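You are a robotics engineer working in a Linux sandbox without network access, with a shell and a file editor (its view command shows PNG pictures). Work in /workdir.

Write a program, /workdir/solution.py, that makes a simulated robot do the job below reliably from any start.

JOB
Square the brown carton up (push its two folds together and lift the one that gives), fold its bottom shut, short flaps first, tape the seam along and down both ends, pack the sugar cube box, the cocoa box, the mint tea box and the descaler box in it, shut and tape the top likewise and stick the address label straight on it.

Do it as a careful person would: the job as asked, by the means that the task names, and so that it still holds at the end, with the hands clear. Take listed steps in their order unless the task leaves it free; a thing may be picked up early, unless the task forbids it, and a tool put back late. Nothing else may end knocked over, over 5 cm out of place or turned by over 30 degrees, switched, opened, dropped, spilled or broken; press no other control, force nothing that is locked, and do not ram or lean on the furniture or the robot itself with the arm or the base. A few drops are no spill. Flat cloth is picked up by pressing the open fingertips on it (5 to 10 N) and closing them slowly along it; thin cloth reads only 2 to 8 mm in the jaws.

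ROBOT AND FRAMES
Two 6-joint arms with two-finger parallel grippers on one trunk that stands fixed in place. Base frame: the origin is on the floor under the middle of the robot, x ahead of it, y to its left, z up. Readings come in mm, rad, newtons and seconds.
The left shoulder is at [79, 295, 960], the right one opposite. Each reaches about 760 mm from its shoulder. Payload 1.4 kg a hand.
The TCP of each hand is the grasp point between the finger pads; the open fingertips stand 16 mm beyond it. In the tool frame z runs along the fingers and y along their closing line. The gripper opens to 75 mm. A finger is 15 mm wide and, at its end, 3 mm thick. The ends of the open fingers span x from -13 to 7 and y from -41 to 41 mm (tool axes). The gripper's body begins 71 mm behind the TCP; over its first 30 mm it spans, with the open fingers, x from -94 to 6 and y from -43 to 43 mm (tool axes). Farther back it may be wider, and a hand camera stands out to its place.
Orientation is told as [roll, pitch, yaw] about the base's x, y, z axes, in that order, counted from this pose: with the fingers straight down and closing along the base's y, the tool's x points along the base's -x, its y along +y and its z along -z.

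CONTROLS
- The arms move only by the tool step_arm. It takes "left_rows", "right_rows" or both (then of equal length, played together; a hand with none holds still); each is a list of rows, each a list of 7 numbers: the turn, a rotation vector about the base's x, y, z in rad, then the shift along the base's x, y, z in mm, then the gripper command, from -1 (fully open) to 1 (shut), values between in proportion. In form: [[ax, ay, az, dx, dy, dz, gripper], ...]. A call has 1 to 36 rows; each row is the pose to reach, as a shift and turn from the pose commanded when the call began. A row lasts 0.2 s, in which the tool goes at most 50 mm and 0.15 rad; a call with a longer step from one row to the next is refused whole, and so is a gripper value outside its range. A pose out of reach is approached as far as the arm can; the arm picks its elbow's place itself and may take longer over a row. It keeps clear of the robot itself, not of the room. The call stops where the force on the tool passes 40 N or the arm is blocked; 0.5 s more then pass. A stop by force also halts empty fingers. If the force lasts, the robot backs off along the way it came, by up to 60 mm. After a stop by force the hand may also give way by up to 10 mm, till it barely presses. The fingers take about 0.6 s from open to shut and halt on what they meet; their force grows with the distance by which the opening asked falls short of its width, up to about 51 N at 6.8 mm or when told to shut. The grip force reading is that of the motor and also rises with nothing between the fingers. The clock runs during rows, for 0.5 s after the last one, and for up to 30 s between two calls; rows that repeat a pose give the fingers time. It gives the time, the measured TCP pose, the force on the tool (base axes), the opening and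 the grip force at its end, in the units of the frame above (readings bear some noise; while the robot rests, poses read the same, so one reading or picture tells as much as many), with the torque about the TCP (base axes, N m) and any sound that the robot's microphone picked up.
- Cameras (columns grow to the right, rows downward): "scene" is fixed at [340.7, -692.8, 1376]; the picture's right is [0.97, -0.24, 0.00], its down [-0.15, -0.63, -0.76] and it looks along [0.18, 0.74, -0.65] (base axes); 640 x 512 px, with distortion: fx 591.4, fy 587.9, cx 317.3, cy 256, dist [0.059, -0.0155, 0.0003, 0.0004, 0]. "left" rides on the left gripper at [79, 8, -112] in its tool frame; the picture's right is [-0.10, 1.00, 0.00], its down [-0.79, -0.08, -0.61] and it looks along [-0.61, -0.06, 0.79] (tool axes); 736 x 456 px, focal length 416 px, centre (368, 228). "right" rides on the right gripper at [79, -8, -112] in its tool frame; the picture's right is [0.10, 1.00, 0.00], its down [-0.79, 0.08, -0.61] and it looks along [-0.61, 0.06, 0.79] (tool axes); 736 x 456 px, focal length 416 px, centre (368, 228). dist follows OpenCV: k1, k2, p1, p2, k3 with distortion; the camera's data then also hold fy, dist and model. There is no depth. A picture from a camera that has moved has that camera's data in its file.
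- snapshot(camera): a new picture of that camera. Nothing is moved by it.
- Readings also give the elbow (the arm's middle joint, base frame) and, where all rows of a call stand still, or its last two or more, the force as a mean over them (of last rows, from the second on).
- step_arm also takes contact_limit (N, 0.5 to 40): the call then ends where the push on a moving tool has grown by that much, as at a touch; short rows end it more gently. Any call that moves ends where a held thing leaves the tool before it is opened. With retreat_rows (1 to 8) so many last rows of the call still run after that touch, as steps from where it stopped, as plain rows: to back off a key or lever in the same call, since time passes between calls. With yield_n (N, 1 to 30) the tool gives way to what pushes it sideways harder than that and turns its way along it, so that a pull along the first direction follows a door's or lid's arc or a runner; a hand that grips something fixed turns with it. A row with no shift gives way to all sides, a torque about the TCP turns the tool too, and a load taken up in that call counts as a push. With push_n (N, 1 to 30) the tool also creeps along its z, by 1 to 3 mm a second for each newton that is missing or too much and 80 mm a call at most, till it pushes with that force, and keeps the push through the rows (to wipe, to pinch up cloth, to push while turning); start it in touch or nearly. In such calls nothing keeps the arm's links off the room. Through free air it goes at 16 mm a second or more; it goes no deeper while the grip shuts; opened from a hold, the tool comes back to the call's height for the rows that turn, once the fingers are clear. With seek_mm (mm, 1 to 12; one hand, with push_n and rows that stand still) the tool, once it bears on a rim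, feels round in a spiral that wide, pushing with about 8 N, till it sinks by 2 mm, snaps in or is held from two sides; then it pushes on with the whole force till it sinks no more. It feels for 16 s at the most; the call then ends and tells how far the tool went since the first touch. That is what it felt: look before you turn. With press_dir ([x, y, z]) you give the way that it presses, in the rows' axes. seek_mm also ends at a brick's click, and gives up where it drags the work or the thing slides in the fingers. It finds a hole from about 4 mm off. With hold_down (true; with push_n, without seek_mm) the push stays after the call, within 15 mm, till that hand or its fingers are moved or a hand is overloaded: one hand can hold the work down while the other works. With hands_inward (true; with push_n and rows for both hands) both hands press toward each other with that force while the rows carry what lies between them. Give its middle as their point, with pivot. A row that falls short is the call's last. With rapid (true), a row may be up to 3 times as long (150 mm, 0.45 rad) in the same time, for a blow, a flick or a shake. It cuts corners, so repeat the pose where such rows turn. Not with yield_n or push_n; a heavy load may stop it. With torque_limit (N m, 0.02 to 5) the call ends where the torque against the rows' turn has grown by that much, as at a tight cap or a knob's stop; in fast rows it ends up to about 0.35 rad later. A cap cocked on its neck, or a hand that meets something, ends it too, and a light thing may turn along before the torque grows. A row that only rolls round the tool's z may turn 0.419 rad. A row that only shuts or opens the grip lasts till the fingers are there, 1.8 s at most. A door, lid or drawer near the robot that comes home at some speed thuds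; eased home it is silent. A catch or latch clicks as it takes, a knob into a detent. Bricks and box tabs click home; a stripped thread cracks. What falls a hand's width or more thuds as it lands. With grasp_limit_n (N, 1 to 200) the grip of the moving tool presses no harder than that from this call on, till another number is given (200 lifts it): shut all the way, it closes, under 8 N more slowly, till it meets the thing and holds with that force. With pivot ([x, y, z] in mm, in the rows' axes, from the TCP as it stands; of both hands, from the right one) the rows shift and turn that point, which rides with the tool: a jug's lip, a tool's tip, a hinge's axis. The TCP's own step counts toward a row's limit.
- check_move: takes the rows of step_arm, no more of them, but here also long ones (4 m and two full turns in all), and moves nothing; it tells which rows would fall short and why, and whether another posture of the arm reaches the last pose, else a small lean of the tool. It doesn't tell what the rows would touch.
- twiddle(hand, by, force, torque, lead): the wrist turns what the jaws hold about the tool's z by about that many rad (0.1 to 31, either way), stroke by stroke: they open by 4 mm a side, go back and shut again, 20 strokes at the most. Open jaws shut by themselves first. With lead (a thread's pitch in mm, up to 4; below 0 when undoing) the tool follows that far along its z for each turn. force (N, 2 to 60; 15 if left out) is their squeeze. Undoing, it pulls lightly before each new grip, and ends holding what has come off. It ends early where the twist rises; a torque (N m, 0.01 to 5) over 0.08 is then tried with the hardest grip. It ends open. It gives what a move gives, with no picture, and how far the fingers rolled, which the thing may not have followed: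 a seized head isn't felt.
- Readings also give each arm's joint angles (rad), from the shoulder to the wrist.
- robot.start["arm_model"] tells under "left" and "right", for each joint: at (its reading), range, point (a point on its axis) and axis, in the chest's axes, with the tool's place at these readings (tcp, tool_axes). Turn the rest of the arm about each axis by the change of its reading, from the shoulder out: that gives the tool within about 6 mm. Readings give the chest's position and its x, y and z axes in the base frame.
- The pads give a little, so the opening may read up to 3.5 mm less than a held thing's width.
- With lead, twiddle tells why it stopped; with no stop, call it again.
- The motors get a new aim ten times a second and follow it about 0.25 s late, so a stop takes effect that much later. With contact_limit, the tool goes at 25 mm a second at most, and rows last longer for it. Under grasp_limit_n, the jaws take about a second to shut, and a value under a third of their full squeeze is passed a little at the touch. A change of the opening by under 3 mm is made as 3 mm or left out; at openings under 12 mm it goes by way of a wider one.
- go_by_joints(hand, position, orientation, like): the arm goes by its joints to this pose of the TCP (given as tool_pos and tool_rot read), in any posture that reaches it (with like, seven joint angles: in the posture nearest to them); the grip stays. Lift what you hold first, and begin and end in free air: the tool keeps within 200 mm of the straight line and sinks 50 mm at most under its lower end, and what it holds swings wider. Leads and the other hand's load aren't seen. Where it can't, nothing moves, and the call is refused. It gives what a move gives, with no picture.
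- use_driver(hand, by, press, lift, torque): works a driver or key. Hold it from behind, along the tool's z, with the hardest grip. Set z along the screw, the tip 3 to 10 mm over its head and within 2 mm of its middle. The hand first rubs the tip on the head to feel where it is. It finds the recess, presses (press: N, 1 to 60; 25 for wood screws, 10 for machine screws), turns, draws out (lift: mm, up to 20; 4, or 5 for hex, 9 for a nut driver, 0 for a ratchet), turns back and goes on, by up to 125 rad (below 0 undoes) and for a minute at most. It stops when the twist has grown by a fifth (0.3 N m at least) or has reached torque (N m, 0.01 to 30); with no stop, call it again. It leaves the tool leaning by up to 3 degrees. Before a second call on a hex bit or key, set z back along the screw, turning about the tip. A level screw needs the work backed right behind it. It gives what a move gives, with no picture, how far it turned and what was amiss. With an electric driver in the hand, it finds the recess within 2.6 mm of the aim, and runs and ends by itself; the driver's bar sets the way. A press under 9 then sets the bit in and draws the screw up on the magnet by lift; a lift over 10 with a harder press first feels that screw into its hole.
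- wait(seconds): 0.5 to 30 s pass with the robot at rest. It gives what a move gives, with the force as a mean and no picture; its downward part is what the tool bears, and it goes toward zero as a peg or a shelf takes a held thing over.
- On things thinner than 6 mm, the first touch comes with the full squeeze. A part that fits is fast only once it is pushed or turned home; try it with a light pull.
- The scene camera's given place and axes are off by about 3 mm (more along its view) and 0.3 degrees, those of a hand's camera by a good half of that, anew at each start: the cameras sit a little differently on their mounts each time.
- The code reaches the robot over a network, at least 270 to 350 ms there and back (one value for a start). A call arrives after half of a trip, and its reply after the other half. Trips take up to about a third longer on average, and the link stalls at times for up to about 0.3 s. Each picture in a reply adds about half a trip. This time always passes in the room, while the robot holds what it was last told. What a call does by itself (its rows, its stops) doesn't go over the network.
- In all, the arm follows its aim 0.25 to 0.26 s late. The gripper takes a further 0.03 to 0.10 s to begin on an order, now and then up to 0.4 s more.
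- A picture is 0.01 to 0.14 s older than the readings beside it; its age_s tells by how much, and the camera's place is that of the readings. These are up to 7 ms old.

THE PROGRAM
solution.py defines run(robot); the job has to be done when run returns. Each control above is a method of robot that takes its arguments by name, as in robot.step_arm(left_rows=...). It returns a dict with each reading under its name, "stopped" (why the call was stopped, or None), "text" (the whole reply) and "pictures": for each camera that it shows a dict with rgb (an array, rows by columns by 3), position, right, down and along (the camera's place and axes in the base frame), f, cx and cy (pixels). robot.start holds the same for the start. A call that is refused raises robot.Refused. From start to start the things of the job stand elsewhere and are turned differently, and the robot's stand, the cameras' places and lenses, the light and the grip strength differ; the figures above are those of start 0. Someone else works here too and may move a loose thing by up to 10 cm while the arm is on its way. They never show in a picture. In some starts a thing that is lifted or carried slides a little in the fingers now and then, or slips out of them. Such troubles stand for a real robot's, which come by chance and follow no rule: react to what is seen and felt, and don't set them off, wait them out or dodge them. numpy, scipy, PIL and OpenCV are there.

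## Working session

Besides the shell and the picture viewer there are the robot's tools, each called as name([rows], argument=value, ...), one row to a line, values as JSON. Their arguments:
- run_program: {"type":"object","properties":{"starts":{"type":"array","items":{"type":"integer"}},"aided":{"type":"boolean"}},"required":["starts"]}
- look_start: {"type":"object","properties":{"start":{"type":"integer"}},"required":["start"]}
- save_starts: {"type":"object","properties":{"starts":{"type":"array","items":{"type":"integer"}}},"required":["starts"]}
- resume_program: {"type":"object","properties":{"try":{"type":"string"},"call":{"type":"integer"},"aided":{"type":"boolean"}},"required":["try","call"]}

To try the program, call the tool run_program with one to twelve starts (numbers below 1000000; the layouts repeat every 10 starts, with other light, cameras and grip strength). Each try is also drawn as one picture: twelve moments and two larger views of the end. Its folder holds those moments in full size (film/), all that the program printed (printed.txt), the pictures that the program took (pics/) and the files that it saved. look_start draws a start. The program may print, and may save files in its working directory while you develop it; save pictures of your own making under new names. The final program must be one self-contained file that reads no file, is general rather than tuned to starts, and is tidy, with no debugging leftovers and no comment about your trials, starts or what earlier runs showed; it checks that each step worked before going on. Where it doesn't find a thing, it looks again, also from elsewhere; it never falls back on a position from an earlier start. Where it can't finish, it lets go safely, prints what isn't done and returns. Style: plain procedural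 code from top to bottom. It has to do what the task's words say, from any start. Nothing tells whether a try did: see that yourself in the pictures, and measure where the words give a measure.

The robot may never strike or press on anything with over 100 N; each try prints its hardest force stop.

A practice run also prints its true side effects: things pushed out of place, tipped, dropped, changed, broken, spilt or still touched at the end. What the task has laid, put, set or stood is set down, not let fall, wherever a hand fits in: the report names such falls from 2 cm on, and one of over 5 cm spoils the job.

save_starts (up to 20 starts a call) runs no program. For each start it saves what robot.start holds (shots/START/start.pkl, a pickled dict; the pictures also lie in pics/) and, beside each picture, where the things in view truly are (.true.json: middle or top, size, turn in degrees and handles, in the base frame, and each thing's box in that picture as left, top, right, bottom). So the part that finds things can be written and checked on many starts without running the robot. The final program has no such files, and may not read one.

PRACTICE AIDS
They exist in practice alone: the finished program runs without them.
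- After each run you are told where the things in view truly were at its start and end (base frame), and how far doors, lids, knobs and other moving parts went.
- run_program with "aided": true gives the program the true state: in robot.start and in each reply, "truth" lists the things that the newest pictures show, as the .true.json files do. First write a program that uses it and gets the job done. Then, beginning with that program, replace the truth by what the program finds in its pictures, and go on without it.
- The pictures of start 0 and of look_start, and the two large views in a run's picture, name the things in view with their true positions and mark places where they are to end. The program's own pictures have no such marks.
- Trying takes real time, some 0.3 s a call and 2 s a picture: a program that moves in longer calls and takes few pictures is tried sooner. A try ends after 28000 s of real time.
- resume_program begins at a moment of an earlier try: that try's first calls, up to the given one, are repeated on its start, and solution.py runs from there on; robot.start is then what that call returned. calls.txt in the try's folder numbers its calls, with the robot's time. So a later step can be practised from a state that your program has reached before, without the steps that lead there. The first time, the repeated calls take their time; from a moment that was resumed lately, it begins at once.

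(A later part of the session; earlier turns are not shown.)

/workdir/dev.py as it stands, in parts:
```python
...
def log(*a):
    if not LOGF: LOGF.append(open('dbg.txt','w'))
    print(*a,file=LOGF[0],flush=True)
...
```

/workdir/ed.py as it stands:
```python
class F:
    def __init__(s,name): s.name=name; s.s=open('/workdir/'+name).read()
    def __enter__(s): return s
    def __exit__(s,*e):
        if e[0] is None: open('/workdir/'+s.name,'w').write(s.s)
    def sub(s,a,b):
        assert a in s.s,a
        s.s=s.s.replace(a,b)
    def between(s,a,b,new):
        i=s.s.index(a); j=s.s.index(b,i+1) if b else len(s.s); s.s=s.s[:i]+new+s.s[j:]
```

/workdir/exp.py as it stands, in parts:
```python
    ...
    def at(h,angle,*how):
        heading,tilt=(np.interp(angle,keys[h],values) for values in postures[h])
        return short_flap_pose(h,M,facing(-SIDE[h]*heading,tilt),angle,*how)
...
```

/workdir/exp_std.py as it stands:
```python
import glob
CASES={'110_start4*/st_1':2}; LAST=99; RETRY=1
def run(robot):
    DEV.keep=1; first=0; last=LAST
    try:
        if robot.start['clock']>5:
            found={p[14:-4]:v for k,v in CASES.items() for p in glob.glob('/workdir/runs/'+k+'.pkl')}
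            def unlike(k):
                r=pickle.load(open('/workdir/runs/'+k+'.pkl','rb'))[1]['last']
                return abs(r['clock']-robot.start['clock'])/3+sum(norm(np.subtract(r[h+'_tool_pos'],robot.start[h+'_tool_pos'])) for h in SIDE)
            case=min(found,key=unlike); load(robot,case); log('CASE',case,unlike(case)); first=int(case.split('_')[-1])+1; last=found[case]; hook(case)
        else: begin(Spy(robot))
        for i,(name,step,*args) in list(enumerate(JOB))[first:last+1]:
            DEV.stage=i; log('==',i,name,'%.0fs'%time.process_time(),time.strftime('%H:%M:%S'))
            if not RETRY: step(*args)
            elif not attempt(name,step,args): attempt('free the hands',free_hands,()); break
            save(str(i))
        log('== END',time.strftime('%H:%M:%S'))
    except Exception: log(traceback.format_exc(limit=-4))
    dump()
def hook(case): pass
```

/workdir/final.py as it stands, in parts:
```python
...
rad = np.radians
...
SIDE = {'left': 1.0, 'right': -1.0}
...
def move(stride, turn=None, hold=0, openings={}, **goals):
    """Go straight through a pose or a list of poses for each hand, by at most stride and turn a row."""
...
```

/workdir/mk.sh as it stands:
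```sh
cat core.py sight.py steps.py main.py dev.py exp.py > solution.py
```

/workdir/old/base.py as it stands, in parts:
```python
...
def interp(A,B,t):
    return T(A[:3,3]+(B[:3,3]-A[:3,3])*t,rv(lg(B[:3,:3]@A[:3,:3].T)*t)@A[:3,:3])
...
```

```bash
cd /workdir && python3 - <<'E'
from ed import F
with F('steps.py') as f:
    f.between("    move(7,**{h:[at(h,rad(a),min(4,a/10","    log('  short'","""    # A flap that lags behind lets the finger slide toward its fold, where it has no lever; so the fingers lead.
    move(7,**{h:[at(h,rad(a),min(6.5,a/3+3*splayed[h]),-min(6,a/5),61) for a in range(0,61,10)] for h in SIDE})
    def pressing(h,a): return at(h,a,max(5.5,0.5+a*2+splayed[h]),np.interp(a,[1,1.7],[-6,0]),np.interp(a,[1.2,2,2.3,2.6],[60,55,55,60]))
    move(7,hold=2,**{h:[pressing(h,a) for a in np.linspace(rad(70),farthest,9)] for h in SIDE})
""")
E
grep -n "def fold_short" -A 22 steps.py | cut -c1-200; sed -e "s/^CASES=.*/CASES={'175_start113\/st_4':5,'160_start1005\/st_4':5}; LAST=99; RETRY=1/" exp_std.py > exp.py; sh mk.sh
```

```text
352:def fold_short(farthest):
353-    """Press both short flaps in past level and hold them there, so that they stay down."""
354-    M=middle(); flaps=upper_flaps(G.carton)[2:]; splayed=dict(zip(SIDE,np.maximum(-G.carton.flaps[flaps],0))); rest=farthest*0.62
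355-    keys={h:[-splayed[h]-0.33,0,0.3,0.7,1.4,farthest] for h in SIDE}; postures={h:fold_postures(h,M,keys[h]) for h in SIDE}; expect(folded(flaps,rest))
356-    def at(h,angle,*how):
357-        heading,tilt=(np.interp(angle,keys[h],values) for values in postures[h])
358-        return short_flap_pose(h,M,facing(-SIDE[h]*heading,tilt),angle,*how)
359-    above={h:at(h,keys[h][0],0,0,102) for h in SIDE}; travel({'left':0,'right':0},**above); confirm_carton(); settle('left','right')
360-    move(10,**{h:[at(h,keys[h][0]*(1-t),2*t*splayed[h],0,max(80-66*t,58-3*G.tries)) for t in np.linspace(0,1,7)] for h in SIDE})
361-    # A flap that lags behind lets the finger slide toward its fold, where it has no lever; so the fingers lead.
362-    move(7,**{h:[at(h,rad(a),min(6.5,a/3+3*splayed[h]),-min(6,a/5),61) for a in range(0,61,10)] for h in SIDE})
363-    def pressing(h,a): return at(h,a,max(5.5,0.5+a*2+splayed[h]),np.interp(a,[1,1.7],[-6,0]),np.interp(a,[1.2,2,2.3,2.6],[60,55,55,60]))
364-    move(7,hold=2,**{h:[pressing(h,a) for a in np.linspace(rad(70),farthest,9)] for h in SIDE})
365-    log('  short',[ap(inv(M)@here(h),TIP) for h in SIDE])
366-    require(all(ap(inv(M)@here(h),TIP)[2]<75+60*np.cos(farthest) for h in SIDE),'a short flap has not gone down'); wait(30)
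367-    move(10,**{h:[at(h,*stage) for stage in((farthest-0.26,3.5,0,55),(farthest-0.52,2,0,55),(rest,0,0,55),(rest,0,15,50))] for h in SIDE})
368-    move(12,**{h:toward(h,G.aim[h],EZ*70+M[:3,1]*SIDE[h]*20) for h in SIDE})
369-    review(*G.outcomes); require(G.carton.flaps[flaps].min()>rad(55),'a short flap has not stayed down')
370-def roll_pose(M,side,angle,back=0.,force=0.):
371-    """The left hand on the end of the far (side 1) or near (-1) long flap."""
372-    P=M@pose([side*(76.6-52*np.sin(angle)),94,50.5+52*np.cos(angle)],Ry(-side*angle)@facing(-PI/2,rad(72)))
373-    return press('left',P@pose([0,0,-back]),-EZ*force)
374-def keep_pose(M,z,force=0.): return press('right',tip(ap(M,[-24,0,z]),M[:3,:3]@facing(0,0.4),NAIL),-EZ*force)
```

resume_program(try="175_start113", call=144, aided=true)

```text
start 113: the program ran to its end; ended at 474 s after 13 calls; force stops 0; side effects: none; picture: runs/178_start113/film.png
truly, at the start (base frame, mm): brown carton middle [481.0, -40.0, 752.0], turned -99.0 degrees; sugar cube box middle [356.0, 161.0, 768.0], turned -14.0 degrees; brown carton inside top [437.0, -33.0, 828.0], turned -99.0 degrees; cocoa box middle [366.0, 269.0, 770.0], turned -18.0 degrees; mint tea box middle [470.0, 143.0, 770.0], turned -1.0 degrees; descaler box middle [480.0, 221.0, 765.0], turned 7.0 degrees; address label middle [599.0, 174.0, 825.0], turned -95.0 degrees; brown carton back bottom flap middle [370.0, -175.0, 761.0], turned to 0.0 degrees (shut 90.0, open 0.0); brown carton front bottom flap middle [393.0, -27.0, 752.0], turned to 0.0 degrees (shut 90.0, open 0.0); brown carton right bottom flap middle [370.0, -205.0, 754.0], turned to -0.0 degrees (shut 90.0, open 0.0); brown carton left bottom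 flap middle [401.0, 3.0, 758.0], turned to 0.0 degrees (shut 90.0, open 0.0); brown carton back wall middle [458.0, -188.0, 761.0], turned to 178.0 degrees (shut 90.0, open 0.0); brown carton right wall middle [454.0, -218.0, 754.0], turned to 2.0 degrees (shut 90.0, open 0.0); brown carton left wall middle [485.0, -10.0, 758.0], turned to 2.0 degrees (shut 90.0, open 0.0); brown carton back top flap middle [546.0, -201.0, 761.0], turned to 0.0 degrees (shut 90.0, open 0.0); brown carton right top flap middle [538.0, -231.0, 754.0], turned to -0.0 degrees (shut 90.0, open 0.0)
truly, at the end (base frame, mm): brown carton middle [353.0, -27.0, 876.0], turned -87.0 degrees; sugar cube box middle [356.0, 161.0, 768.0], turned -14.0 degrees; brown carton inside top [430.0, -23.0, 921.0], turned -87.0 degrees; cocoa box middle [366.0, 269.0, 770.0], turned -18.0 degrees; teal t-shirt middle [438.0, 492.0, 799.0], its own corners (two of the hem, then the upper outer ends) [[445.0, 400.0, 758.0], [420.0, 503.0, 757.0], [561.0, 412.0, 767.0], [378.0, 425.0, 756.0]], the middle of its top edge [469.0, 601.0, 759.0], 12% lying open; kit crate middle [460.0, 501.0, 792.0], turned 0.0 degrees
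truly, parts that move: brown carton back bottom flap turns from 90 (shut) to 0 (open) degrees: 0 at the start, -3 to 0 on the way, -1.4 at the end; brown carton front bottom flap turns from 90 (shut) to 0 (open) degrees: 0 at the start, -2.9 to 0 on the way, -1.4 at the end; brown carton right bottom flap turns from 90 (shut) to 0 (open) degrees: -0 at the start, -0 to 165.2 on the way, 107.5 at the end; brown carton left bottom flap turns from 90 (shut) to 0 (open) degrees: 0 at the start, 0 to 163.4 on the way, 107.1 at the end; brown carton back wall turns from 90 (shut) to 0 (open) degrees: 178 at the start, 92.6 to 178 on the way, 92.7 at the end; brown carton right wall turns from 90 (shut) to 0 (open) degrees: 2 at the start, 2 to 87.4 on the way, 87.3 at the end; brown carton left wall turns from 90 (shut) to 0 (open) degrees: 2 at the start, 2 to 87.4 on the way, 87.3 at the end; brown carton back top flap turns from 90 (shut) to 0 (open) degrees: 0 at the start, 0 to 0.2 on the way, 0 at the end
```

resume_program(try="160_start1005", call=132, aided=true)

```text
start 1005: the program ran to its end; ended at 427 s after 15 calls; force stops 0; side effects: none; picture: runs/179_start1005/film.png
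truly, at the start (base frame, mm): brown carton middle [508.0, -119.0, 752.0], turned -74.0 degrees; sugar cube box middle [424.0, 153.0, 768.0], turned 20.0 degrees; brown carton inside top [465.0, -131.0, 828.0], turned -74.0 degrees; cocoa box middle [412.0, 259.0, 770.0], turned -13.0 degrees; mint tea box middle [537.0, 156.0, 770.0], turned -15.0 degrees; descaler box middle [534.0, 264.0, 765.0], turned -2.0 degrees; address label middle [668.0, 182.0, 825.0], turned -69.0 degrees; brown carton left bottom flap middle [418.0, -113.0, 758.0], turned to 0.0 degrees (shut 90.0, open 0.0); brown carton front bottom flap middle [423.0, -143.0, 752.0], turned to 0.0 degrees (shut 90.0, open 0.0); brown carton left wall middle [500.0, -90.0, 758.0], turned to 2.0 degrees (shut 90.0, open 0.0); brown carton back bottom flap middle [464.0, -287.0, 761.0], turned to 0.0 degrees (shut 90.0, open 0.0); brown carton right bottom flap middle [477.0, -315.0, 754.0], turned to -0.0 degrees (shut 90.0, open 0.0); brown carton back wall middle [550.0, -263.0, 761.0], turned to 178.0 degrees (shut 90.0, open 0.0); brown carton left top flap middle [582.0, -66.0, 758.0], turned to 0.0 degrees (shut 90.0, open 0.0); brown carton front top flap middle [594.0, -94.0, 752.0], turned to 0.0 degrees (shut 90.0, open 0.0); teal t-shirt middle [488.0, 492.0, 799.0], its own corners (two of the hem, then the upper outer ends) [[495.0, 400.0, 758.0], [470.0, 503.0, 757.0], [611.0, 412.0, 767.0], [428.0, 425.0, 756.0]], the middle of its top edge [519.0, 601.0, 759.0], 12% lying open
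truly, at the end (base frame, mm): brown carton middle [361.0, -16.0, 876.0], turned -89.0 degrees; brown carton inside top [437.0, -14.0, 921.0], turned -89.0 degrees; cocoa box middle [412.0, 259.0, 770.0], turned -13.0 degrees; mint tea box middle [537.0, 156.0, 770.0], turned -15.0 degrees; descaler box middle [534.0, 264.0, 765.0], turned -2.0 degrees; address label middle [668.0, 182.0, 825.0], turned -69.0 degrees; teal t-shirt middle [488.0, 492.0, 799.0], its own corners (two of the hem, then the upper outer ends) [[495.0, 400.0, 758.0], [470.0, 503.0, 757.0], [611.0, 412.0, 767.0], [428.0, 425.0, 756.0]], the middle of its top edge [519.0, 601.0, 759.0], 12% lying open; kit crate middle [510.0, 501.0, 792.0], turned 0.0 degrees; red tape gun middle [507.0, -464.0, 779.0], turned 2.0 degrees; brown carton right wall middle [440.0, -124.0, 876.0], turned to 87.4 degrees (shut 90.0, open 0.0)
truly, parts that move: brown carton left bottom flap turns from 90 (shut) to 0 (open) degrees: 0 at the start, 0 to 164.1 on the way, 100.5 at the end; brown carton front bottom flap turns from 90 (shut) to 0 (open) degrees: 0 at the start, -1.5 to 0 on the way, -1.4 at the end; brown carton left wall turns from 90 (shut) to 0 (open) degrees: 2 at the start, 2 to 87.4 on the way, 87.4 at the end; brown carton back bottom flap turns from 90 (shut) to 0 (open) degrees: 0 at the start, -1.5 to 0 on the way, -1.4 at the end; brown carton right bottom flap turns from 90 (shut) to 0 (open) degrees: -0 at the start, -0 to 165.4 on the way, 101 at the end; brown carton back wall turns from 90 (shut) to 0 (open) degrees: 178 at the start, 92.6 to 178 on the way, 92.6 at the end; brown carton left top flap turns from 90 (shut) to 0 (open) degrees: 0 at the start, 0 to 1.3 on the way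, 1.2 at the end; brown carton front top flap turns from 90 (shut) to 0 (open) degrees: 0 at the start, 0 to 1.9 on the way, 1.5 at the end
```

```bash
cd /workdir && for r in 178_start113 179_start1005; do grep -v -e fold_lean -e "best of" runs/$r/dbg.txt | cut -c1-220 | grep -B4 "  short"; done; for s in 112 115 118; do echo $s; grep -v -e fold_lean -e "best of" runs/175_start$s/dbg.txt | grep -B7 TROUBLE | cut -c1-240; done
```

```text
#148 t=411 L [ 417.5  132.5 1029.3] e=[-0.  -0.9 -0.9] F=[ 2.7 -0.8  1.2] w=0.0; R [ 444.4 -188.1 1029. ] e=[0.8 0.3 0.6] F=[5.7 1.6 3. ] w=0.0; 
#149 t=414 L [419.9 100.1 996.4] e=[-1.1  0.2  0.4] F=[-2.9  2.2 -2.9] w=0.0; R [ 442.2 -149.7  998.8] e=[0.5 0.1 2.1] F=[-5.2 -2.2 -2.9] w=0.0; 
#150 t=420 L [425.7  32.3 965.1] e=[15.3 -5.7 24.2] F=[2.8 0.5 7.5] w=0.0; R [432.6 -88.  962.5] e=[14.2  1.2 19.4] F=[ 0.1 -3.2  8.9] w=0.0; 
#151 t=426 L [420.3  65.5 889.3] e=[  6.5 -18.7  10.1] F=[-2.5 -0.7  1.4] w=0.0; R [ 435.7 -113.2  891.3] e=[ 5.9 20.5 10.1] F=[-5.9 -0.1  1.2] w=0.0; 
  short [array([-4. , 86.1, -2.9]), array([ -3.1, -81.7,  -0.7])]
#138 t=364 R [ 445.7 -182.8 1026. ] e=[-1.4  1.1 -2.1] F=[ 1.3 -0.8 -1.1] w=0.0; 
#139 t=367 L [435.7 105.6 995.2] e=[ 0.   0.1 -0.8] F=[-7.9  3.5 -4.9] w=0.0; R [ 444.1 -145.9  997.9] e=[-1.6  0.3  1.9] F=[-1.4 -1.6 -2. ] w=0.0; 
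#140 t=373 L [434.8  40.4 959.4] e=[12.8 -3.1 18.8] F=[-0.7  2.3  5.1] w=0.0; R [440.3 -84.4 964.7] e=[13.1 -1.  21.9] F=[ 1.7 -3.2  8.5] w=0.0; 
#141 t=379 L [432.6  69.4 887.5] e=[  4.8 -20.2   7.7] F=[-4.5  0.2  0.9] w=0.0; R [ 443.1 -109.   892.6] e=[ 6.6 19.7 11.8] F=[-3.5  0.6  0.6] w=0.0; 
  short [array([-5.2, 84.3, -4.7]), array([ -1.6, -82.6,   0.5])]
112
  folds 351.39987426958106
#79 t=164 L [445.8 150.4 766.5] e=[ 27.   59.6 -14.4] F=[-4.3 16.7  6.4] w=0.0; R [ 452.4 -206.   819.2] e=[ 28.2 -78.  -18.1] F=[  0.  -16.8   1. ] w=0.0; 
  folds 347.5351234126489
#80 t=166 L [447.1 154.5 766.3] e=[10.6 18.   1.6] F=[4.  5.  1.9] w=0.0; R [ 450.8 -196.8  844.9] e=[ 10.7 -35.5  -4.3] F=[-0.7 -8.6 -0.7] w=0.0; 
  folds 348.0801482863765
#81 t=168 L [451.7 141.  766.4] e=[ 4.5 31.3 -5.7] F=[-7.2 10.8  5.9] w=0.0; R [ 456.  -194.4  865.5] e=[  5.6 -25.   -0.8] F=[-4.6 -2.9 -1.1] w=0.0; 
#82 t=170 L [462.6 120.7 766.2] e=[-1.9 58.3 -7. ] F=[-0.5  1.4  1.3] w=0.0; R [ 466.  -213.1  870.1] e=[ -6.2 -18.4 -10.5] F=[-3.9 -2.4 -0.7] w=0.0; ['stops so far: 1, the hardest at 40 N', 'stopped in row 5 (left hand): the force on the t
TROUBLE a move was cut short (stopped in row 5 (left hand): the force on the tool passed its limit at 40 N (the readings are from after the stop); the commanded pose is now the measured one) [('open_folds', 870), ('lift_fold', 856), ('move'
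--
  skid [467.4 -61.4] [450. -65.] [92.2 90. ]
#92 t=200 L [460.3  33.  827.8] e=[-2.5 -1.5  0.7] F=[-3.6  3.8  1.4] w=30.0; ['stops so far: 1, the hardest at 40 N']
#93 t=205 R [ 468.3 -156.3  826.9] e=[-1.5  0.9 -0.1] F=[-4.  -1.2 -0.4] w=30.0; ['stops so far: 1, the hardest at 40 N']
  carton ['scene'] [ 5.3 10.8] [-0.2  0.1] seen 0.42 agree 0.91 doubt 0.6 cover 19318
  SEE carton [473. -51. 756.] 92 sk 2 [0 0 0 0 0 0 0 0] err [  7.   11.4 -12.3] 0.2 true sk 11 [0 0 0 0 0 0 0 0] tilt 0
  carton ['scene'] [ 5.3 10.9] [-0.2  0.1] seen 0.42 agree 0.91 doubt 0.6 cover 19318
  SEE carton [473. -50. 756.] 92 sk 2 [0 0 0 0 0 0 0 0] err [  7.   11.4 -12.3] 0.2 true sk 11 [0 0 0 0 0 0 0 0] tilt 0
TROUBLE the carton is not where it was [('open_folds', 870), ('station', 953), ('slide', 945), ('skid', 841), ('confirm_carton', 625)]
--
#254 t=740 R [ 470.6 -419.1  806.2] e=[-2.4  2.6 -5.8] F=[-0.5  0.2 -6.7] w=21.8; ['stops so far: 1, the hardest at 40 N']
  route right 2 12 lack 0 
#255 t=750 R [ 616.9 -201.9 1209.8] e=[-17.3 -15.1  38. ] F=[ 0.8 -0.2 -0.4] w=21.8; ['stops so far: 1, the hardest at 40 N']
#256 t=751 R [ 630.8 -180.8 1172.8] e=[-3.2  6.   0.9] F=[-4.7 -0.8 -4.8] w=21.8; ['stops so far: 1, the hardest at 40 N']
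  route left 1 4 lack 0 
#257 t=757 L [ 453.2  -62.6 1016.2] e=[-0.2 -2.3  4. ] F=[-4.5  5.  -2.8] w=74.5; ['stops so far: 1, the hardest at 40 N']
  gun aside -24 score 14.1
TROUBLE the tape gun has slid in the fingers [('tape', 1238), ('run_gun', 1204), ('sight_gun', 1175)]
115
  roll [  -0.5 -106.5   56.9] 2
#266 t=684 R [ 592.  -157.8 1124. ] e=[ 15.7 -13.7  20.6] F=[ 8.1 -2.7 -0.3] w=21.8; 
  roll [  -0.5 -105.8   56.8] 2
#267 t=685 R [ 590.1 -157.  1125.2] e=[ 16.4 -14.9  20.2] F=[ 6.7 -3.  -2.9] w=21.8; 
  roll [  -1.1 -106.2   57.6] 3
#268 t=686 R [ 581.1 -146.9 1128.7] e=[ 9.2 -7.1 20. ] F=[ 1.8 -0.8 -2.8] w=21.8; 
  roll [  0.1 -81.9  63.2] 3
TROUBLE the roller does not go round an edge [('tape', 1238), ('run_gun', 1212)]
--
  carton ['scene'] [-3.5  0.3] [-1.4 -0.2  0.2 -1.   7.5  1.6] seen 1.00 agree 0.95 doubt 0.4 cover 63966
  SEE carton [416. -31. 804.] 155 sk 88 [ 90  90  90  90   0 -51   1 -65]
SAVED 12 call 440
== 13 pack the sugar cube box 84s 18:16:30
#441 t=1121 L [427.4 155.9 826.8] e=[-1.1  0.9  1.8] F=[-4.7  1.6  0.2] w=75.0; 
#442 t=1122 L [428.4 154.9 823.7] e=[-0.2 -0.2 -1.3] F=[-4.3  1.9  0.3] w=75.0; 
  locate sugar cube box ['left'] [-25.5  15.4   0. ] seen 0.45 agree 1.00 fill 0.83 doubt 0.5
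TROUBLE the sugar cube box is not where it was [('pack', 1313), ('take_box', 1274), ('spot', 595)]
--
== 24 stick the label on 132s 18:24:46
  route left 1 3 lack 0 
#723 t=1813 L [454.8 -97.  960.1] e=[ 2.5  1.3 -1.2] F=[1.2 0.1 1.7] w=0.2; 
  carton ['scene'] [-6.5 -3.9] [ 4.1 -0. ] seen 0.64 agree 0.87 doubt 0.4 cover 22767
  SEE carton [ 501. -105.  804.] 143 sk 89 [90 90 90 90 90 90 90 90] err [-0.   1.8  1.5] -0.2 true sk 89 [90 90 90 90 90 90 90 90] tilt 0
  carton ['scene'] [-6.5 -4. ] [4. 0.] seen 0.64 agree 0.87 doubt 0.4 cover 22767
  SEE carton [ 501. -105.  804.] 143 sk 89 [90 90 90 90 90 90 90 90] err [-0.   1.8  1.5] -0.2 true sk 89 [90 90 90 90 90 90 90 90] tilt 0
TROUBLE the carton is not where it was [('stick_label', 1343), ('confirm_carton', 625)]
118
#241 t=674 R [ 425.2 -447.9  809.3] e=[-4.   1.4 -2.7] F=[-0.6  0.  -7.7] w=21.8; 
  route right 2 12 lack 0 
#242 t=683 R [ 622. -179. 1176.] e=[-2.8  0.5  4. ] F=[-0.7  0.3 -1.9] w=21.8; 
#243 t=684 R [ 622. -179. 1176.] e=[-2.8  0.5  4. ] F=[ 0.9 -0.4 -2.1] w=21.8; 
  route left 1 4 lack 0 
#244 t=690 L [ 440.9  -61.  1012. ] e=[ 1.8 -0.1 -0.3] F=[-6.6  7.  -5. ] w=75.0; 
  gun aside -60 score -11.1
TROUBLE the tape gun has slid in the fingers [('tape', 1238), ('run_gun', 1204), ('sight_gun', 1175)]
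--
#275 t=755 R [ 433.6 -437.4  809.8] e=[-3.8  2.8 -2.2] F=[-4.2  2.1 -6.1] w=21.8; 
  route right 2 14 lack 0 
#276 t=764 R [ 622.  -175.8 1173.8] e=[-2.5  3.6  1.8] F=[-3.7 -0.9 -3. ] w=21.8; 
#277 t=765 R [ 622.5 -175.8 1172.7] e=[-2.   3.6  0.7] F=[-1.1  0.1 -2.8] w=21.8; 
  route left 1 4 lack 0 
#278 t=771 L [ 437.   -59.8 1014.9] e=[-2.2  1.1  2.5] F=[-4.9  3.7 -3.2] w=75.0; 
  gun aside -60 score -7.4
TROUBLE the tape gun has slid in the fingers [('tape', 1238), ('run_gun', 1204), ('sight_gun', 1175)]
--
  locate sugar cube box ['scene'] [-0.  -0.1 -0. ] seen 1.00 agree 1.00 fill 0.98 doubt 0.6
  SEE sugar cube box [330. 261. 768.] -11 err [ 4.5 -0.7  0. ] 0.2
#297 t=816 R [ 350.4 -395.1  949.6] e=[-22.5  -4.3 -12.3] F=[-3.7 -0.3 -1.3] w=74.8; 
  locate tape gun ['right'] [ 3.8  7.6 -0. ] seen 0.74 agree 0.87 fill 0.94 doubt 0.3
  SEE tape gun [ 606. -334.  779.] 40 err [2.  0.1 0. ] 0.9
#299 t=821 R [ 412.9 -432.1  824.9] e=[-27.8  -1.  -16.8] F=[-0.7  0.5  1.9] w=49.8; 
#300 t=823 R [ 422.6 -435.2  813.3] e=[-17.3  -4.2  29.5] F=[-0.4  0.6  2.4] w=49.8; ['stops so far: 1, the hardest at 40 N', 'stopped in row 4 (right hand): the force on the tool passed its limit at 40 N (the readings are from after the st
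TROUBLE a move was cut short (stopped in row 4 (right hand): the force on the tool passed its limit at 40 N (the readings are from after the stop); the commanded pose is now the measured one) [('tape', 1238), ('take_gun', 1111), ('move', 20
```

```bash
cd /workdir && grep -v -e fold_lean -e "best of" runs/175_start118/dbg.txt | awk '/^#237 /,/^#318 /' | grep -v -e "locate [smcdl]" -e "SEE [smcdl][uieoa][gnscb]" | cut -c1-170
```

```text
#237 t=668 R [ 430.6 -450.4  782.7] e=[ 1.6 -1.2 -1.3] F=[ 1.8  0.2 -1.6] w=49.8; 
#238 t=669 R [ 430.  -448.8  773.7] e=[1.  0.4 1.7] F=[ 0.9 -0.4  0.7] w=49.8; 
#239 t=670 R [ 429.5 -448.5  772.3] e=[0.5 0.6 0.3] F=[-0.5  0.   1.1] w=49.8; 
#240 t=672 R [ 429.9 -449.7  772.7] e=[ 0.9 -0.5  0.7] F=[-1.9  0.6  2.1] w=21.8; 
#241 t=674 R [ 425.2 -447.9  809.3] e=[-4.   1.4 -2.7] F=[-0.6  0.  -7.7] w=21.8; 
  route right 2 12 lack 0 
#242 t=683 R [ 622. -179. 1176.] e=[-2.8  0.5  4. ] F=[-0.7  0.3 -1.9] w=21.8; 
#243 t=684 R [ 622. -179. 1176.] e=[-2.8  0.5  4. ] F=[ 0.9 -0.4 -2.1] w=21.8; 
  route left 1 4 lack 0 
#244 t=690 L [ 440.9  -61.  1012. ] e=[ 1.8 -0.1 -0.3] F=[-6.6  7.  -5. ] w=75.0; 
  gun aside -60 score -11.1
TROUBLE the tape gun has slid in the fingers [('tape', 1238), ('run_gun', 1204), ('sight_gun', 1175)]
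#246 t=692 L [ 441.5  -58.4 1012.6] e=[0.6 2.7 0.6] F=[ 0.3 -0.6  0.6] w=75.0; R [ 622.7 -179.4 1174. ] e=[ 0.4 -0.5 -0.1] F=[12.2 -1.9  0. ] w=21.8; 
#247 t=694 L [ 422.6  -46.2 1046.3] e=[ 0.9  1.6 -4.2] F=[-3.   4.3 -5.1] w=75.0; 
#248 t=696 R [ 621.2 -179.5 1218.2] e=[-1.  -0.6 -0.9] F=[-2.2  0.9 -4.8] w=21.8; 
  route right 2 31 lack 0 
#249 t=705 R [ 466.3 -436.   856.4] e=[39.7 13.1 39.3] F=[ 0.8 -0.2 -2.7] w=21.8; 
#250 t=707 R [ 447.9 -438.7  834.8] e=[20.4 11.3 17.6] F=[2.4 0.2 0.7] w=21.8; 
#251 t=708 R [ 443.8 -441.6  810.5] e=[16.2  8.4 18.3] F=[0.4 0.  2.4] w=21.8; 
#252 t=710 R [ 437.5 -441.5  796.3] e=[9.  8.4 4.2] F=[-1.3  1.1  0.9] w=21.8; 
#253 t=711 R [ 436.8 -442.3  793.7] e=[8.3 7.6 1.6] F=[-1.2  1.5  1.3] w=21.8; 
#254 t=712 R [ 435.8 -441.8  793.3] e=[7.3 8.2 1.1] F=[-1.1  2.1  0.9] w=21.8; 
#255 t=714 R [ 435.8 -443.5  783. ] e=[7.2 6.3 7.9] F=[-0.7  0.8  5. ] w=21.8; 
#256 t=715 R [ 435.5 -444.1  782. ] e=[6.8 5.7 9.9] F=[-1.8  2.3 10.9] w=21.8; 
#257 t=717 R [ 423.3 -448.7  766. ] e=[-6.3  0.6 -5.9] F=[0.6 0.1 6.1] w=49.8; 
#258 t=719 R [ 410.7 -450.5  825.4] e=[-20.   -1.4 -16.3] F=[ 0.3  0.9 -2. ] w=49.8; 
#259 t=724 L [ 237.9  528.9 1006.4] e=[-2.7 -1.3  0.4] F=[2.3 0.7 0.9] w=75.0; 
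#260 t=728 R [ 220.8 -531.9 1000.1] e=[-14.6   1.4 -12.9] F=[ 2.2 -2.1  0.4] w=49.8; 
  carton ['scene'] [0. 0.] [-0.   0.1 -0.6 -0.  -0.6 -4.2] seen 0.92 agree 0.97 doubt 0.3 cover 48002
  carton ['scene'] [0.2 0.3] [-0.   0.1] seen 0.96 agree 0.89 doubt 0.3 cover 47738
  carton ['scene'] [0. 0.] [-0.   0.1 -0.6 -0.  -0.6 -4.2] seen 0.92 agree 0.97 doubt 0.3 cover 48002
  SEE carton [478. -88. 877.] 146 sk 88 [41 99 42 91  0  0  0  0]
#263 t=735 R [ 352.4 -404.   948. ] e=[-12.1  -6.4 -13.8] F=[-4.8  1.8 -1.9] w=74.8; 
  locate tape gun ['right'] [ 9.   8.8 -0. ] seen 0.85 agree 0.88 fill 0.95 doubt 0.2
  SEE tape gun [ 599. -336.  779.] 42 err [ 0.4 -1.1  0. ] 0.5
#265 t=740 R [ 421.5 -446.   828.1] e=[-17.   -6.5 -13.5] F=[-1.4  1.4  1.1] w=49.8; 
#266 t=742 R [ 416.7 -443.9  767.2] e=[-22.   -4.3 -16.5] F=[ 3.7 -0.9  0.7] w=49.8; 
#267 t=743 R [ 426.9 -440.8  769.8] e=[-11.1  -1.  -14. ] F=[ 0.3 -1.2 -1.8] w=49.8; 
#268 t=744 R [ 441.9 -442.5  786.3] e=[ 5.  -2.5  2.3] F=[ 0.8 -0.1 -2.1] w=49.8; 
#269 t=746 R [ 438.6 -439.2  787.1] e=[1.5 0.9 3.1] F=[ 1.8 -1.5 -0.9] w=49.8; 
#270 t=747 R [ 440.7 -441.1  779.2] e=[ 3.8 -1.2  7.2] F=[ 0.  -0.2  1.7] w=49.8; 
#271 t=748 R [ 436.1 -439.   771. ] e=[-1.2  1.1 -1. ] F=[-1.7  0.2  1.7] w=49.8; 
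#272 t=750 R [ 438.6 -439.4  771.8] e=[ 1.5  0.7 -0.2] F=[-3.8  1.3  0.6] w=49.8; 
#273 t=751 R [ 438.4 -439.7  771.7] e=[ 1.3  0.3 -0.3] F=[ 3.  -1.9 -0.6] w=49.8; 
#274 t=753 R [ 438.1 -439.6  771.2] e=[ 1.   0.4 -0.8] F=[ 3.5 -2.4 -0.2] w=21.8; 
#275 t=755 R [ 433.6 -437.4  809.8] e=[-3.8  2.8 -2.2] F=[-4.2  2.1 -6.1] w=21.8; 
  route right 2 14 lack 0 
#276 t=764 R [ 622.  -175.8 1173.8] e=[-2.5  3.6  1.8] F=[-3.7 -0.9 -3. ] w=21.8; 
#277 t=765 R [ 622.5 -175.8 1172.7] e=[-2.   3.6  0.7] F=[-1.1  0.1 -2.8] w=21.8; 
  route left 1 4 lack 0 
#278 t=771 L [ 437.   -59.8 1014.9] e=[-2.2  1.1  2.5] F=[-4.9  3.7 -3.2] w=75.0; 
  gun aside -60 score -7.4
TROUBLE the tape gun has slid in the fingers [('tape', 1238), ('run_gun', 1204), ('sight_gun', 1175)]
#280 t=772 L [ 435.6  -59.1 1012.6] e=[-1.5  0.7 -2.3] F=[ 4.  -4.7  2.1] w=75.0; R [ 623.3 -174.3 1173.2] e=[0.6 1.5 2. ] F=[ 4.7 -0.4 -2.4] w=21.8; 
#281 t=774 L [ 418.1  -45.1 1048.9] e=[ 0.4  1.5 -4.4] F=[-2.6  2.5 -3.9] w=75.0; 
#282 t=776 R [ 621.3 -174.7 1216.4] e=[-1.4  1.1  0. ] F=[-8.4 -0.3 -9.1] w=21.8; 
  route right 2 29 lack 0 
#283 t=786 R [ 474.8 -427.6  855.1] e=[40.2 12.3 38. ] F=[ 1.3 -1.  -1.5] w=21.8; 
#284 t=787 R [ 457.1 -430.   834.3] e=[21.4 10.6 17.1] F=[1.9 1.  0.2] w=21.8; 
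#285 t=789 R [ 453.9 -433.   811.3] e=[18.   7.7 19.1] F=[ 1.5 -1.1  2.7] w=21.8; 
#286 t=790 R [ 447.4 -434.8  796. ] e=[10.9  5.9  3.8] F=[1.7 1.  1.7] w=21.8; 
#287 t=791 R [ 443.7 -434.4  792.5] e=[7.  6.2 0.3] F=[0.1 0.  0.5] w=21.8; 
#288 t=792 R [ 441.5 -435.   792.1] e=[4.7 5.6 0. ] F=[-1.9  2.5 -0.2] w=21.8; 
#289 t=794 R [ 441.3 -435.3  785.1] e=[ 4.5  5.2 10. ] F=[ 1.1 -0.2  6.2] w=21.8; 
#290 t=796 R [ 441.3 -435.6  785. ] e=[ 4.5  4.9 12.9] F=[ 1.7  0.1 12.3] w=21.8; 
#291 t=798 R [ 426.1 -440.1  766.2] e=[-11.8  -0.1  -5.7] F=[ 3.2 -0.8  6. ] w=49.8; 
#292 t=800 R [ 410.3 -440.2  823. ] e=[-28.8  -0.2 -18.6] F=[ 2.5 -0.9 -2.2] w=49.8; 
#293 t=803 R [ 213.8 -526.8  999.5] e=[-21.7   6.8 -13.6] F=[ 1.  -0.8  0.1] w=49.8; 
#294 t=809 L [ 240.8  532.3 1008.2] e=[0.2 2.2 2.3] F=[2.9 1.9 2.4] w=75.0; 
  carton ['scene'] [0.1 0. ] [-0.   0.1 -0.3  0.1 -0.6  0.9] seen 0.92 agree 0.96 doubt 0.3 cover 48011
  carton ['scene'] [0.2 0.2] [-0.1  0.1] seen 0.96 agree 0.88 doubt 0.3 cover 47758
  carton ['scene'] [0.1 0. ] [-0.   0.1 -0.3  0.1 -0.6  0.9] seen 0.92 agree 0.96 doubt 0.3 cover 48011
  SEE carton [478. -88. 877.] 146 sk 88 [ 41 100  42  90   0   0   0   0]
#297 t=816 R [ 350.4 -395.1  949.6] e=[-22.5  -4.3 -12.3] F=[-3.7 -0.3 -1.3] w=74.8; 
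  locate tape gun ['right'] [ 3.8  7.6 -0. ] seen 0.74 agree 0.87 fill 0.94 doubt 0.3
  SEE tape gun [ 606. -334.  779.] 40 err [2.  0.1 0. ] 0.9
#299 t=821 R [ 412.9 -432.1  824.9] e=[-27.8  -1.  -16.8] F=[-0.7  0.5  1.9] w=49.8; 
#300 t=823 R [ 422.6 -435.2  813.3] e=[-17.3  -4.2  29.5] F=[-0.4  0.6  2.4] w=49.8; ['stops so far: 1, the hardest at 40 N', 'stopped in row 4 (right hand): the force on
TROUBLE a move was cut short (stopped in row 4 (right hand): the force on the tool passed its limit at 40 N (the readings are from after the stop); the commanded pose is 
#301 t=824 R [ 423.3 -435.5  813.5] e=[ 0.8 -0.2  0.2] F=[-1.8  0.9  1. ] w=49.8; ['stops so far: 1, the hardest at 40 N']
#302 t=825 R [ 424.2 -434.3  814.4] e=[0.9 1.2 0.9] F=[-5.3  1.7  0.4] w=49.8; ['stops so far: 1, the hardest at 40 N']
#303 t=827 R [ 425.  -433.   855.8] e=[-0.9  1.5 -2.6] F=[-3.9  1.3 -2.5] w=49.8; ['stops so far: 1, the hardest at 40 N']
#304 t=831 R [ 233.3 -532.5 1012.9] e=[-0.6  0.6  0.4] F=[ 2.  -1.8 -0.2] w=49.8; ['stops so far: 1, the hardest at 40 N']
  carton ['scene'] [-0.2  0.1] [ 0.2 -0.2  1.2 -0.4 -0.6 -0.8] seen 0.92 agree 0.93 doubt 0.3 cover 47969
  carton ['scene'] [0.  0.4] [ 0.1 -0.1] seen 0.96 agree 0.85 doubt 0.3 cover 47682
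  carton ['scene'] [-0.1  0.1] [ 0.1 -0.1  0.9 -0.3 -1.1 -1.2] seen 0.92 agree 0.93 doubt 0.3 cover 47969
  SEE carton [478. -88. 877.] 146 sk 87 [42 98 42 90  0  0  0  0]
  carry 0 [ 0.6  0.  -0.8]
#307 t=838 R [ 375.8 -383.9  960.5] e=[ 2.4  0.8 -0.9] F=[-8.1  0.6 -3.6] w=74.8; ['stops so far: 1, the hardest at 40 N']
  locate tape gun ['right'] [-3.2  1.6  0.2] seen 0.98 agree 0.90 fill 0.96 doubt 0.2
  SEE tape gun [ 586. -301.  779.] 54 err [0.3 1.  0. ] 0.6
#309 t=842 R [ 442.4 -439.9  840.7] e=[-1.1 -0.3 -1.3] F=[-1.2  1.9  1. ] w=49.8; ['stops so far: 1, the hardest at 40 N']
#310 t=844 R [ 442.4 -439.1  785.1] e=[-1.   0.6  1.1] F=[ 0.5 -0.7  1.9] w=49.8; ['stops so far: 1, the hardest at 40 N']
#311 t=845 R [ 441.4 -438.9  782.3] e=[-2.1  0.7 -1.8] F=[-2.6  2.6 -0.5] w=49.8; ['stops so far: 1, the hardest at 40 N']
#312 t=846 R [ 444.2 -439.2  783.8] e=[ 0.8  0.5 -0.2] F=[-2.6  1.9  0.9] w=49.8; ['stops so far: 1, the hardest at 40 N']
#313 t=848 R [ 444.  -440.   772.5] e=[ 0.6 -0.3  0.6] F=[ 0.9 -0.7  0.9] w=49.8; ['stops so far: 1, the hardest at 40 N']
#314 t=850 R [ 443.8 -439.9  771. ] e=[ 0.4 -0.2 -1. ] F=[ 0.1 -0.2  2.9] w=21.8; ['stops so far: 1, the hardest at 40 N']
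#315 t=852 R [ 442.4 -436.6  808.8] e=[-1.2  3.3 -3.1] F=[ 0.9 -0.8 -8.4] w=21.8; ['stops so far: 1, the hardest at 40 N']
#316 t=854 R [ 424.6 -453.8  814.3] e=[ 0.5 -1.  -2.7] F=[ 3.7 -2.5 -5.4] w=21.8; ['stops so far: 1, the hardest at 40 N']
#317 t=855 R [ 424.2 -453.3  792.8] e=[ 0.  -0.5  0.8] F=[ 0.8 -0.2 -1.9] w=21.8; ['stops so far: 1, the hardest at 40 N']
#318 t=857 R [ 426.5 -454.8  775.9] e=[ 2.4 -2.   1. ] F=[ 2.9 -2.8 -3.1] w=21.8; ['stops so far: 1, the hardest at 40 N']
```

```bash
cd /workdir && awk '/^#### Taping/,/^#### Packing/' steps.py | cut -c1-260
```

```text
#### Taping
# The hand's pose in the gun's frame: for taping, and turned about for carrying it.
TAPE_GRASP=pose([-190,32.5,-7],DOWN@Rz(PI))
def carry_grasp(tilt=35): return pose([-190-tilt*0.186,32.5,-7],Ry(-rad(tilt))@DOWN)
def rolled(grasp,roll):
    """A grasp turned about the handle, to reach farther out. The gun turns with it as the fingers shut."""
    return pose([0,32.5,0],Rx(roll))@pose([0,-32.5,0])@grasp@pose([0,0,-16*abs(roll)])
def take_gun(grasp,roll=0.):
    inspect('tape gun','right',[-165,45,0],330)
    P=G.things['tape gun']@rolled(grasp,roll); travel({'right':50},right=shift(P,EZ*70))
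    move(15,right=shift(P,EZ*12)); settle('right'); move(5,right=P); settle('right'); grip('right',0)
    require(17<width('right')<27,'the fingers did not get the handle')
    hold('right','tape gun',grasp,GUN_BALLS); G.weight['right']=(4.5,ap(inv(grasp),[-125,50,0])); move(8,right=shift(P,EZ*40))
def gun_fitness(place,grasps,points): return fitness('right',50,(shift(place@grasp,EZ*z) for grasp in grasps for z in(0,70)),points)
def carry_gun(place):
    """Take the gun to a place by a grasp that is within reach at both ends, or else halfway there."""
    points=np.r_[surroundings('tape gun'),cloud(panels(G.carton))]; source=G.things['tape gun']
    ways=list(product((0,0.15,-0.15,0.3,-0.3,0.45,-0.45),[carry_grasp(tilt) for tilt in(35,20,50,5)]+[TAPE_GRASP]))
    def ratings(way):
        roll,grasp=way
        for A,held in((source,rolled(grasp,roll)),(place,grasp)): yield from(2*rating for rating in gun_fitness(A,[held],points))
    if min(ratings(best(ways,ratings)))<-5: place=blend(source,place,0.5)
    roll,grasp=best(ways,ratings); log('  carry',roll,grasp[:3,2]); take_gun(grasp,roll); lay('right',place)
def turn_gun():
    """Lay the gun so that it can be taken for taping."""
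    home=G.homes['tape gun']; points=surroundings('tape gun'); others=np.r_[points,cloud(panels(G.carton))]
    if min(gun_fitness(G.things['tape gun'],[TAPE_GRASP],points))>0.5: return
    options=sorted(product(range(0,-101,-20),[-25],rad(range(20,81,6))),key=lambda x: 60*x[2]-x[0])
    def ratings(place):
        yield from gun_fitness(place,(TAPE_GRASP,carry_grasp()),points); yield from spaced(ap(place,GUN_SOLIDS),others,50)
    carry_gun(best((slid(home,*x,HUB) for x in options),ratings))
def return_gun():
    home=G.homes['tape gun']
    if alike(G.things['tape gun'],home,15,0.1): return
    carry_gun(home); park(); find('tape gun')
    require(alike(G.things['tape gun'],home,25,0.17),'the tape gun is not back in its place')
def gun_pose(M,y,z,lean):
    """The gun with its roller at (y, z) over the carton's seam and its handle leaning toward the left end."""
    x=-EZ*np.cos(lean)-EY*np.sin(lean); up=EZ*np.sin(lean)-EY*np.cos(lean)
    return M@pose([0,y,z],np.c_[x,up,np.cross(x,up)])
def roller_pose(M,grasp,y,z,lean,force=(0,0)): return press('right',gun_pose(M,y,z,lean)@grasp,M[:3,:3]@np.r_[0,force],inv(grasp)[:3,3])
def straddle_pose(M,y,z,force=0.): return press('left',tip(ap(M,[0,y,z]),M[:3,:3]@facing(-PI/2,0.55),NAIL),-EZ*force)
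def aside_pose(M): return toward('left',tip(ap(M,[100,30,100]),facing(-PI/2,1.1)),M[:3,0]*40)
def steady_pose(M,z,force=0.): return press('left',tip(ap(M,[55,-8,z]),facing(-1.6,1.28)),-EZ*force)
def steady(M):
    """Bear down on the carton: harder while it is empty, and less hard where the arm counts that as being blocked."""
    for force in np.array([1,0.8,0.6])*(12 if on_flaps() else 8):
        try: move(8,hold=1,left=[steady_pose(M,58),steady_pose(M,58,force)]); return
        except Trouble: continue
def gun_gap(P,guns):
    """Least distance from the left arm, with its hand at P, to the gun in any of these poses."""
    if room('left',P)<0: return -99.
    return min(balls_gap(links('left',angles('left',P)),np.c_[ap(gun,GUN_BALLS[:,:3]),GUN_BALLS[:,3]]) for gun in guns)
# How far the gun leans at the far edge, and on the far end, where its blade must stay off the wall.
GUN_LEAN,WALL_LEAN=rad(57),rad(62)
def place_for_taping():
    """Bring the carton to where the long flaps can be rolled down and the seam taped."""
    points=surroundings(); others=surroundings('tape gun')
    def ratings(M):
        yield reachable('right',roller_pose(M,TAPE_GRASP,121,1,WALL_LEAN,(-5,0)))*3
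        yield reachable('left',steady_pose(M,58,12)); yield (gun_gap(steady_pose(M,58),[gun_pose(M,y,58,GUN_LEAN) for y in(92,123)])-12-4*G.tries)/24
        if on_flaps(): yield shove_reach('right',M,[(1.2,0.7),(1.2,0.9),(1.2,1.15)])
        guns=[gun_pose(M,*at) for at in((-150,16,0),(-119,6,0),(-100,64,0),(92,64,GUN_LEAN),(121,1,GUN_LEAN),(139,1,rad(30)))]
        yield from fitness('right',22,[P@TAPE_GRASP for P in guns]+[keep_pose(M,90)],others)
        yield from fitness('left',40,[steady_pose(M,52),aside_pose(M),straddle_pose(M,45,118),straddle_pose(M,45,52,13)],points)
        yield from fitness('left',40,(roll_pose(M,side,a,back) for side in(1,-1) for a,back in((0,50),(0,0),(rad(78),0),(rad(47),60))),points)
        yield from spaced(panels(placed(M)),points); yield from spaced([part for P in guns for part in ap(P,GUN_SOLIDS)],others,12)
    station(places(505,-100,middle()[2,3],[145,140,135,150,130]),ratings)
def sight_gun():
    """The grasp by which the right hand truly holds the gun, from where the left camera sees the tape over its roller."""
    grasp=G.held['right'].grasp; p=snap('left'); p['open']=arm_shadow(p,'left',joints('left'))==0; p=without(p,panels(G.carton))
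    across=np.arange(-60,61); pixels=project(p,ap(here('right')@inv(grasp),[[(x,-10,z) for z in across] for x in range(-60,1,4)]))
    profile=(lookup(p['open'],pixels)*(lookup(coloured(p,'tape'),pixels)-0.5)).mean(0); score=np.convolve(profile,np.ones(49),'same')
    aside=across[score.argmax()]; log('  gun aside',aside,'score %.1f'%score.max())
    require(score.max()>5 and abs(aside-4)<22,'the tape gun has slid in the fingers'); return shift(grasp,-EZ*aside)
def straddle(M):
    """Hold both long flaps down with the left hand, one under each finger."""
    settle('left'); move(10,left=straddle_pose(M,45,100)); settle('left')
    for z,force,opening in((88,1,72),(78,4,64),(68,7,54),(60,9,45),(54,11,38),(52,13,34)): move(8,openings={'left':opening},left=straddle_pose(M,45,z,force))
    see_carton(G.outcomes[0],retreat=False); x,_,z=ap(inv(middle())@here('left'),NAIL); log('  straddle',x,z)
    require(abs(x)<17 and z<60,'the fingers do not hold both long flaps down')
def run_gun():
    """Hold the long flaps down, run the gun up one end, along the seam and down the other end, and cut."""
    M=middle(); grasp=G.held['right'].grasp; push=5; down=8; tail=6; line=steer=0.
    def roller(*at): return roller_pose(shift(M,M[:3,0]*(line+steer)),grasp,*at)
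    def found(): return ap(inv(M)@here('right'),inv(grasp)[:3,3])
    def roll(stride,*stages):
        """Take the roller through these stages, steer it back toward its line, and tell where it has got to."""
        nonlocal steer
        move(stride,0.04,1,right=[roller(*at) for at in stages]); steer=np.clip(steer+0.6*(line-found()[0]),-15,15); log('  roll',found(),round(steer))
        return found()[1:]
    def round_edge(start,lean,depth):
        """Feel the roller on round an edge until it is this deep under the face that it leaves, whose angle from upright is start."""
        def normal(a): return np.array([np.sin(a),np.cos(a)])
        place=first=found()[1:]; lead=6
        for _ in range(18):
            sunk=(first-place)@normal(start)
            if sunk>depth: return place
            a=start+np.arccos(np.clip(1-(sunk-1)/17,0,1)); onward=normal(a+PI/2)
            force=0.5*onward-3.5*normal(min(a+0.3*(sunk>3),start+PI/2)); before=place; place=roll(8,(*(place+lead*onward),lean,force))
            lead=lead+4 if(place-before)@onward<2.5 else 6
        raise Trouble('the roller does not go round an edge')
    expect(folded(upper_flaps(G.carton),SHUT),G.carton)
    travel({'left':75},right=toward('right',roller(-140,60,0),EZ*45),left=straddle_pose(M,45,118)); grasp=sight_gun()
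    move(15,right=[roller(-150,z,0) for z in(60,tail+10)]); confirm_carton(); straddle(M); M=middle(); listen()
    # The tape rips off its roll as long as it is being laid, and snaps where it parts.
    for line,force in((0,push),(0,6.5),(11,6),(-11,6)):
        steer=0.; move(10,right=roller(-128,tail,0)); settle('right',point=inv(grasp)[:3,3])
        roll(4,(-119,tail,0),*[(-119,tail,0,(force,0))]*2); log('  touch',found())
        if 'rip' in listen(): break
    else: raise Trouble('the tape does not catch on the carton')
    roll(4,(-119,42,0,(push,0))); top=round_edge(-PI/2,0,20)[1]; sounds=[listen()]
    for y in(-70,-40,-10): roll(5,(y,top,0,(0,-down)))
    # The tape now holds the flaps. The left hand makes way, and steadies the carton from behind the gun.
    move(10,left=[straddle_pose(M,45,50,4),straddle_pose(M,45,52),straddle_pose(M,60,85)]); travel({'left':0},left=aside_pose(M))
    for part in np.linspace(0,1,13)[1:].reshape(3,4): roll(5,*[(95*t-10,top,GUN_LEAN*t,(0,-down)) for t in part])
    roll(5,(92,top,GUN_LEAN,(0,-push))); move(12,left=[steady_pose(M,z) for z in(90,64)]); settle('left'); steady(M)
    round_edge(0,GUN_LEAN,4); sounds.append(listen()); log('  far')
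    roll(5,(122,35,WALL_LEAN)); aim=14; y,z=roll(4,(119,31,WALL_LEAN,(-push,0)),(119,aim,WALL_LEAN,(-push,0)))
    for _ in range(4):
        if z<2 or 'snap' in G.heard: break
        aim-=min(z,10); y,z=roll(4,(119,aim,WALL_LEAN,(-push,0)))
    log('  down',y,z)
    for lean in rad([50,43,36,29,22]):
        if 'snap' not in G.heard: roll(4,(y+max(0,rad(42)-lean)*26,z,lean,(-3,0)))
    sounds.append(listen().partition('snap')[0]); log('  sounds',sounds)
    G.rips=[0 if 'snap' in sound else sound.count('rip') for sound in sounds]
    move(6,right=roller(y+18,z,rad(30))); move(12,left=[steady_pose(M,z) for z in(58,85)]); park('left'); move(12,right=roller(y+25,z+90,rad(30)))
def far_tail():
    """How far the left camera sees the tape go down the carton's far end."""
    M=middle(); p=overlook('left',ap(M,[0,108,20]),230,0,0.7); park()
    if p is None: return 0
    strips=[share(p,'tape',[ap(M,block((-12,108,z),(12,108.2,z+4)))]) for z in range(44,-30,-4)]; log('  tail',np.array(strips))
    return 4+4*np.argmin(np.greater([*strips,0],0.4))
def tape():
    """Tape the seam at the upper end of the carton, and see that the tape lies on it."""
    if not any(G.rips):
        turn_gun(); place_for_taping(); take_gun(TAPE_GRASP); run_gun(); lay('right',G.held['right'].source)
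    review(folded(upper_flaps(G.carton),SHUT)); scene=snap('scene'); (near,along,far),G.rips=G.rips,[0,0,0]
    seam=[share(scene,'tape',[ap(middle(),block((-12,y,52),(12,y+15,52.2)))]) for y in range(-97,90,15)]; log('  seam',np.array(seam))
    require(near and along>5,'the tape did not run off in one piece'); require(min(seam)>0.3,'the tape does not cover the seam')
    require(far>1 or far and far_tail()>30,'the tape does not go down the far end')

#### Packing
```

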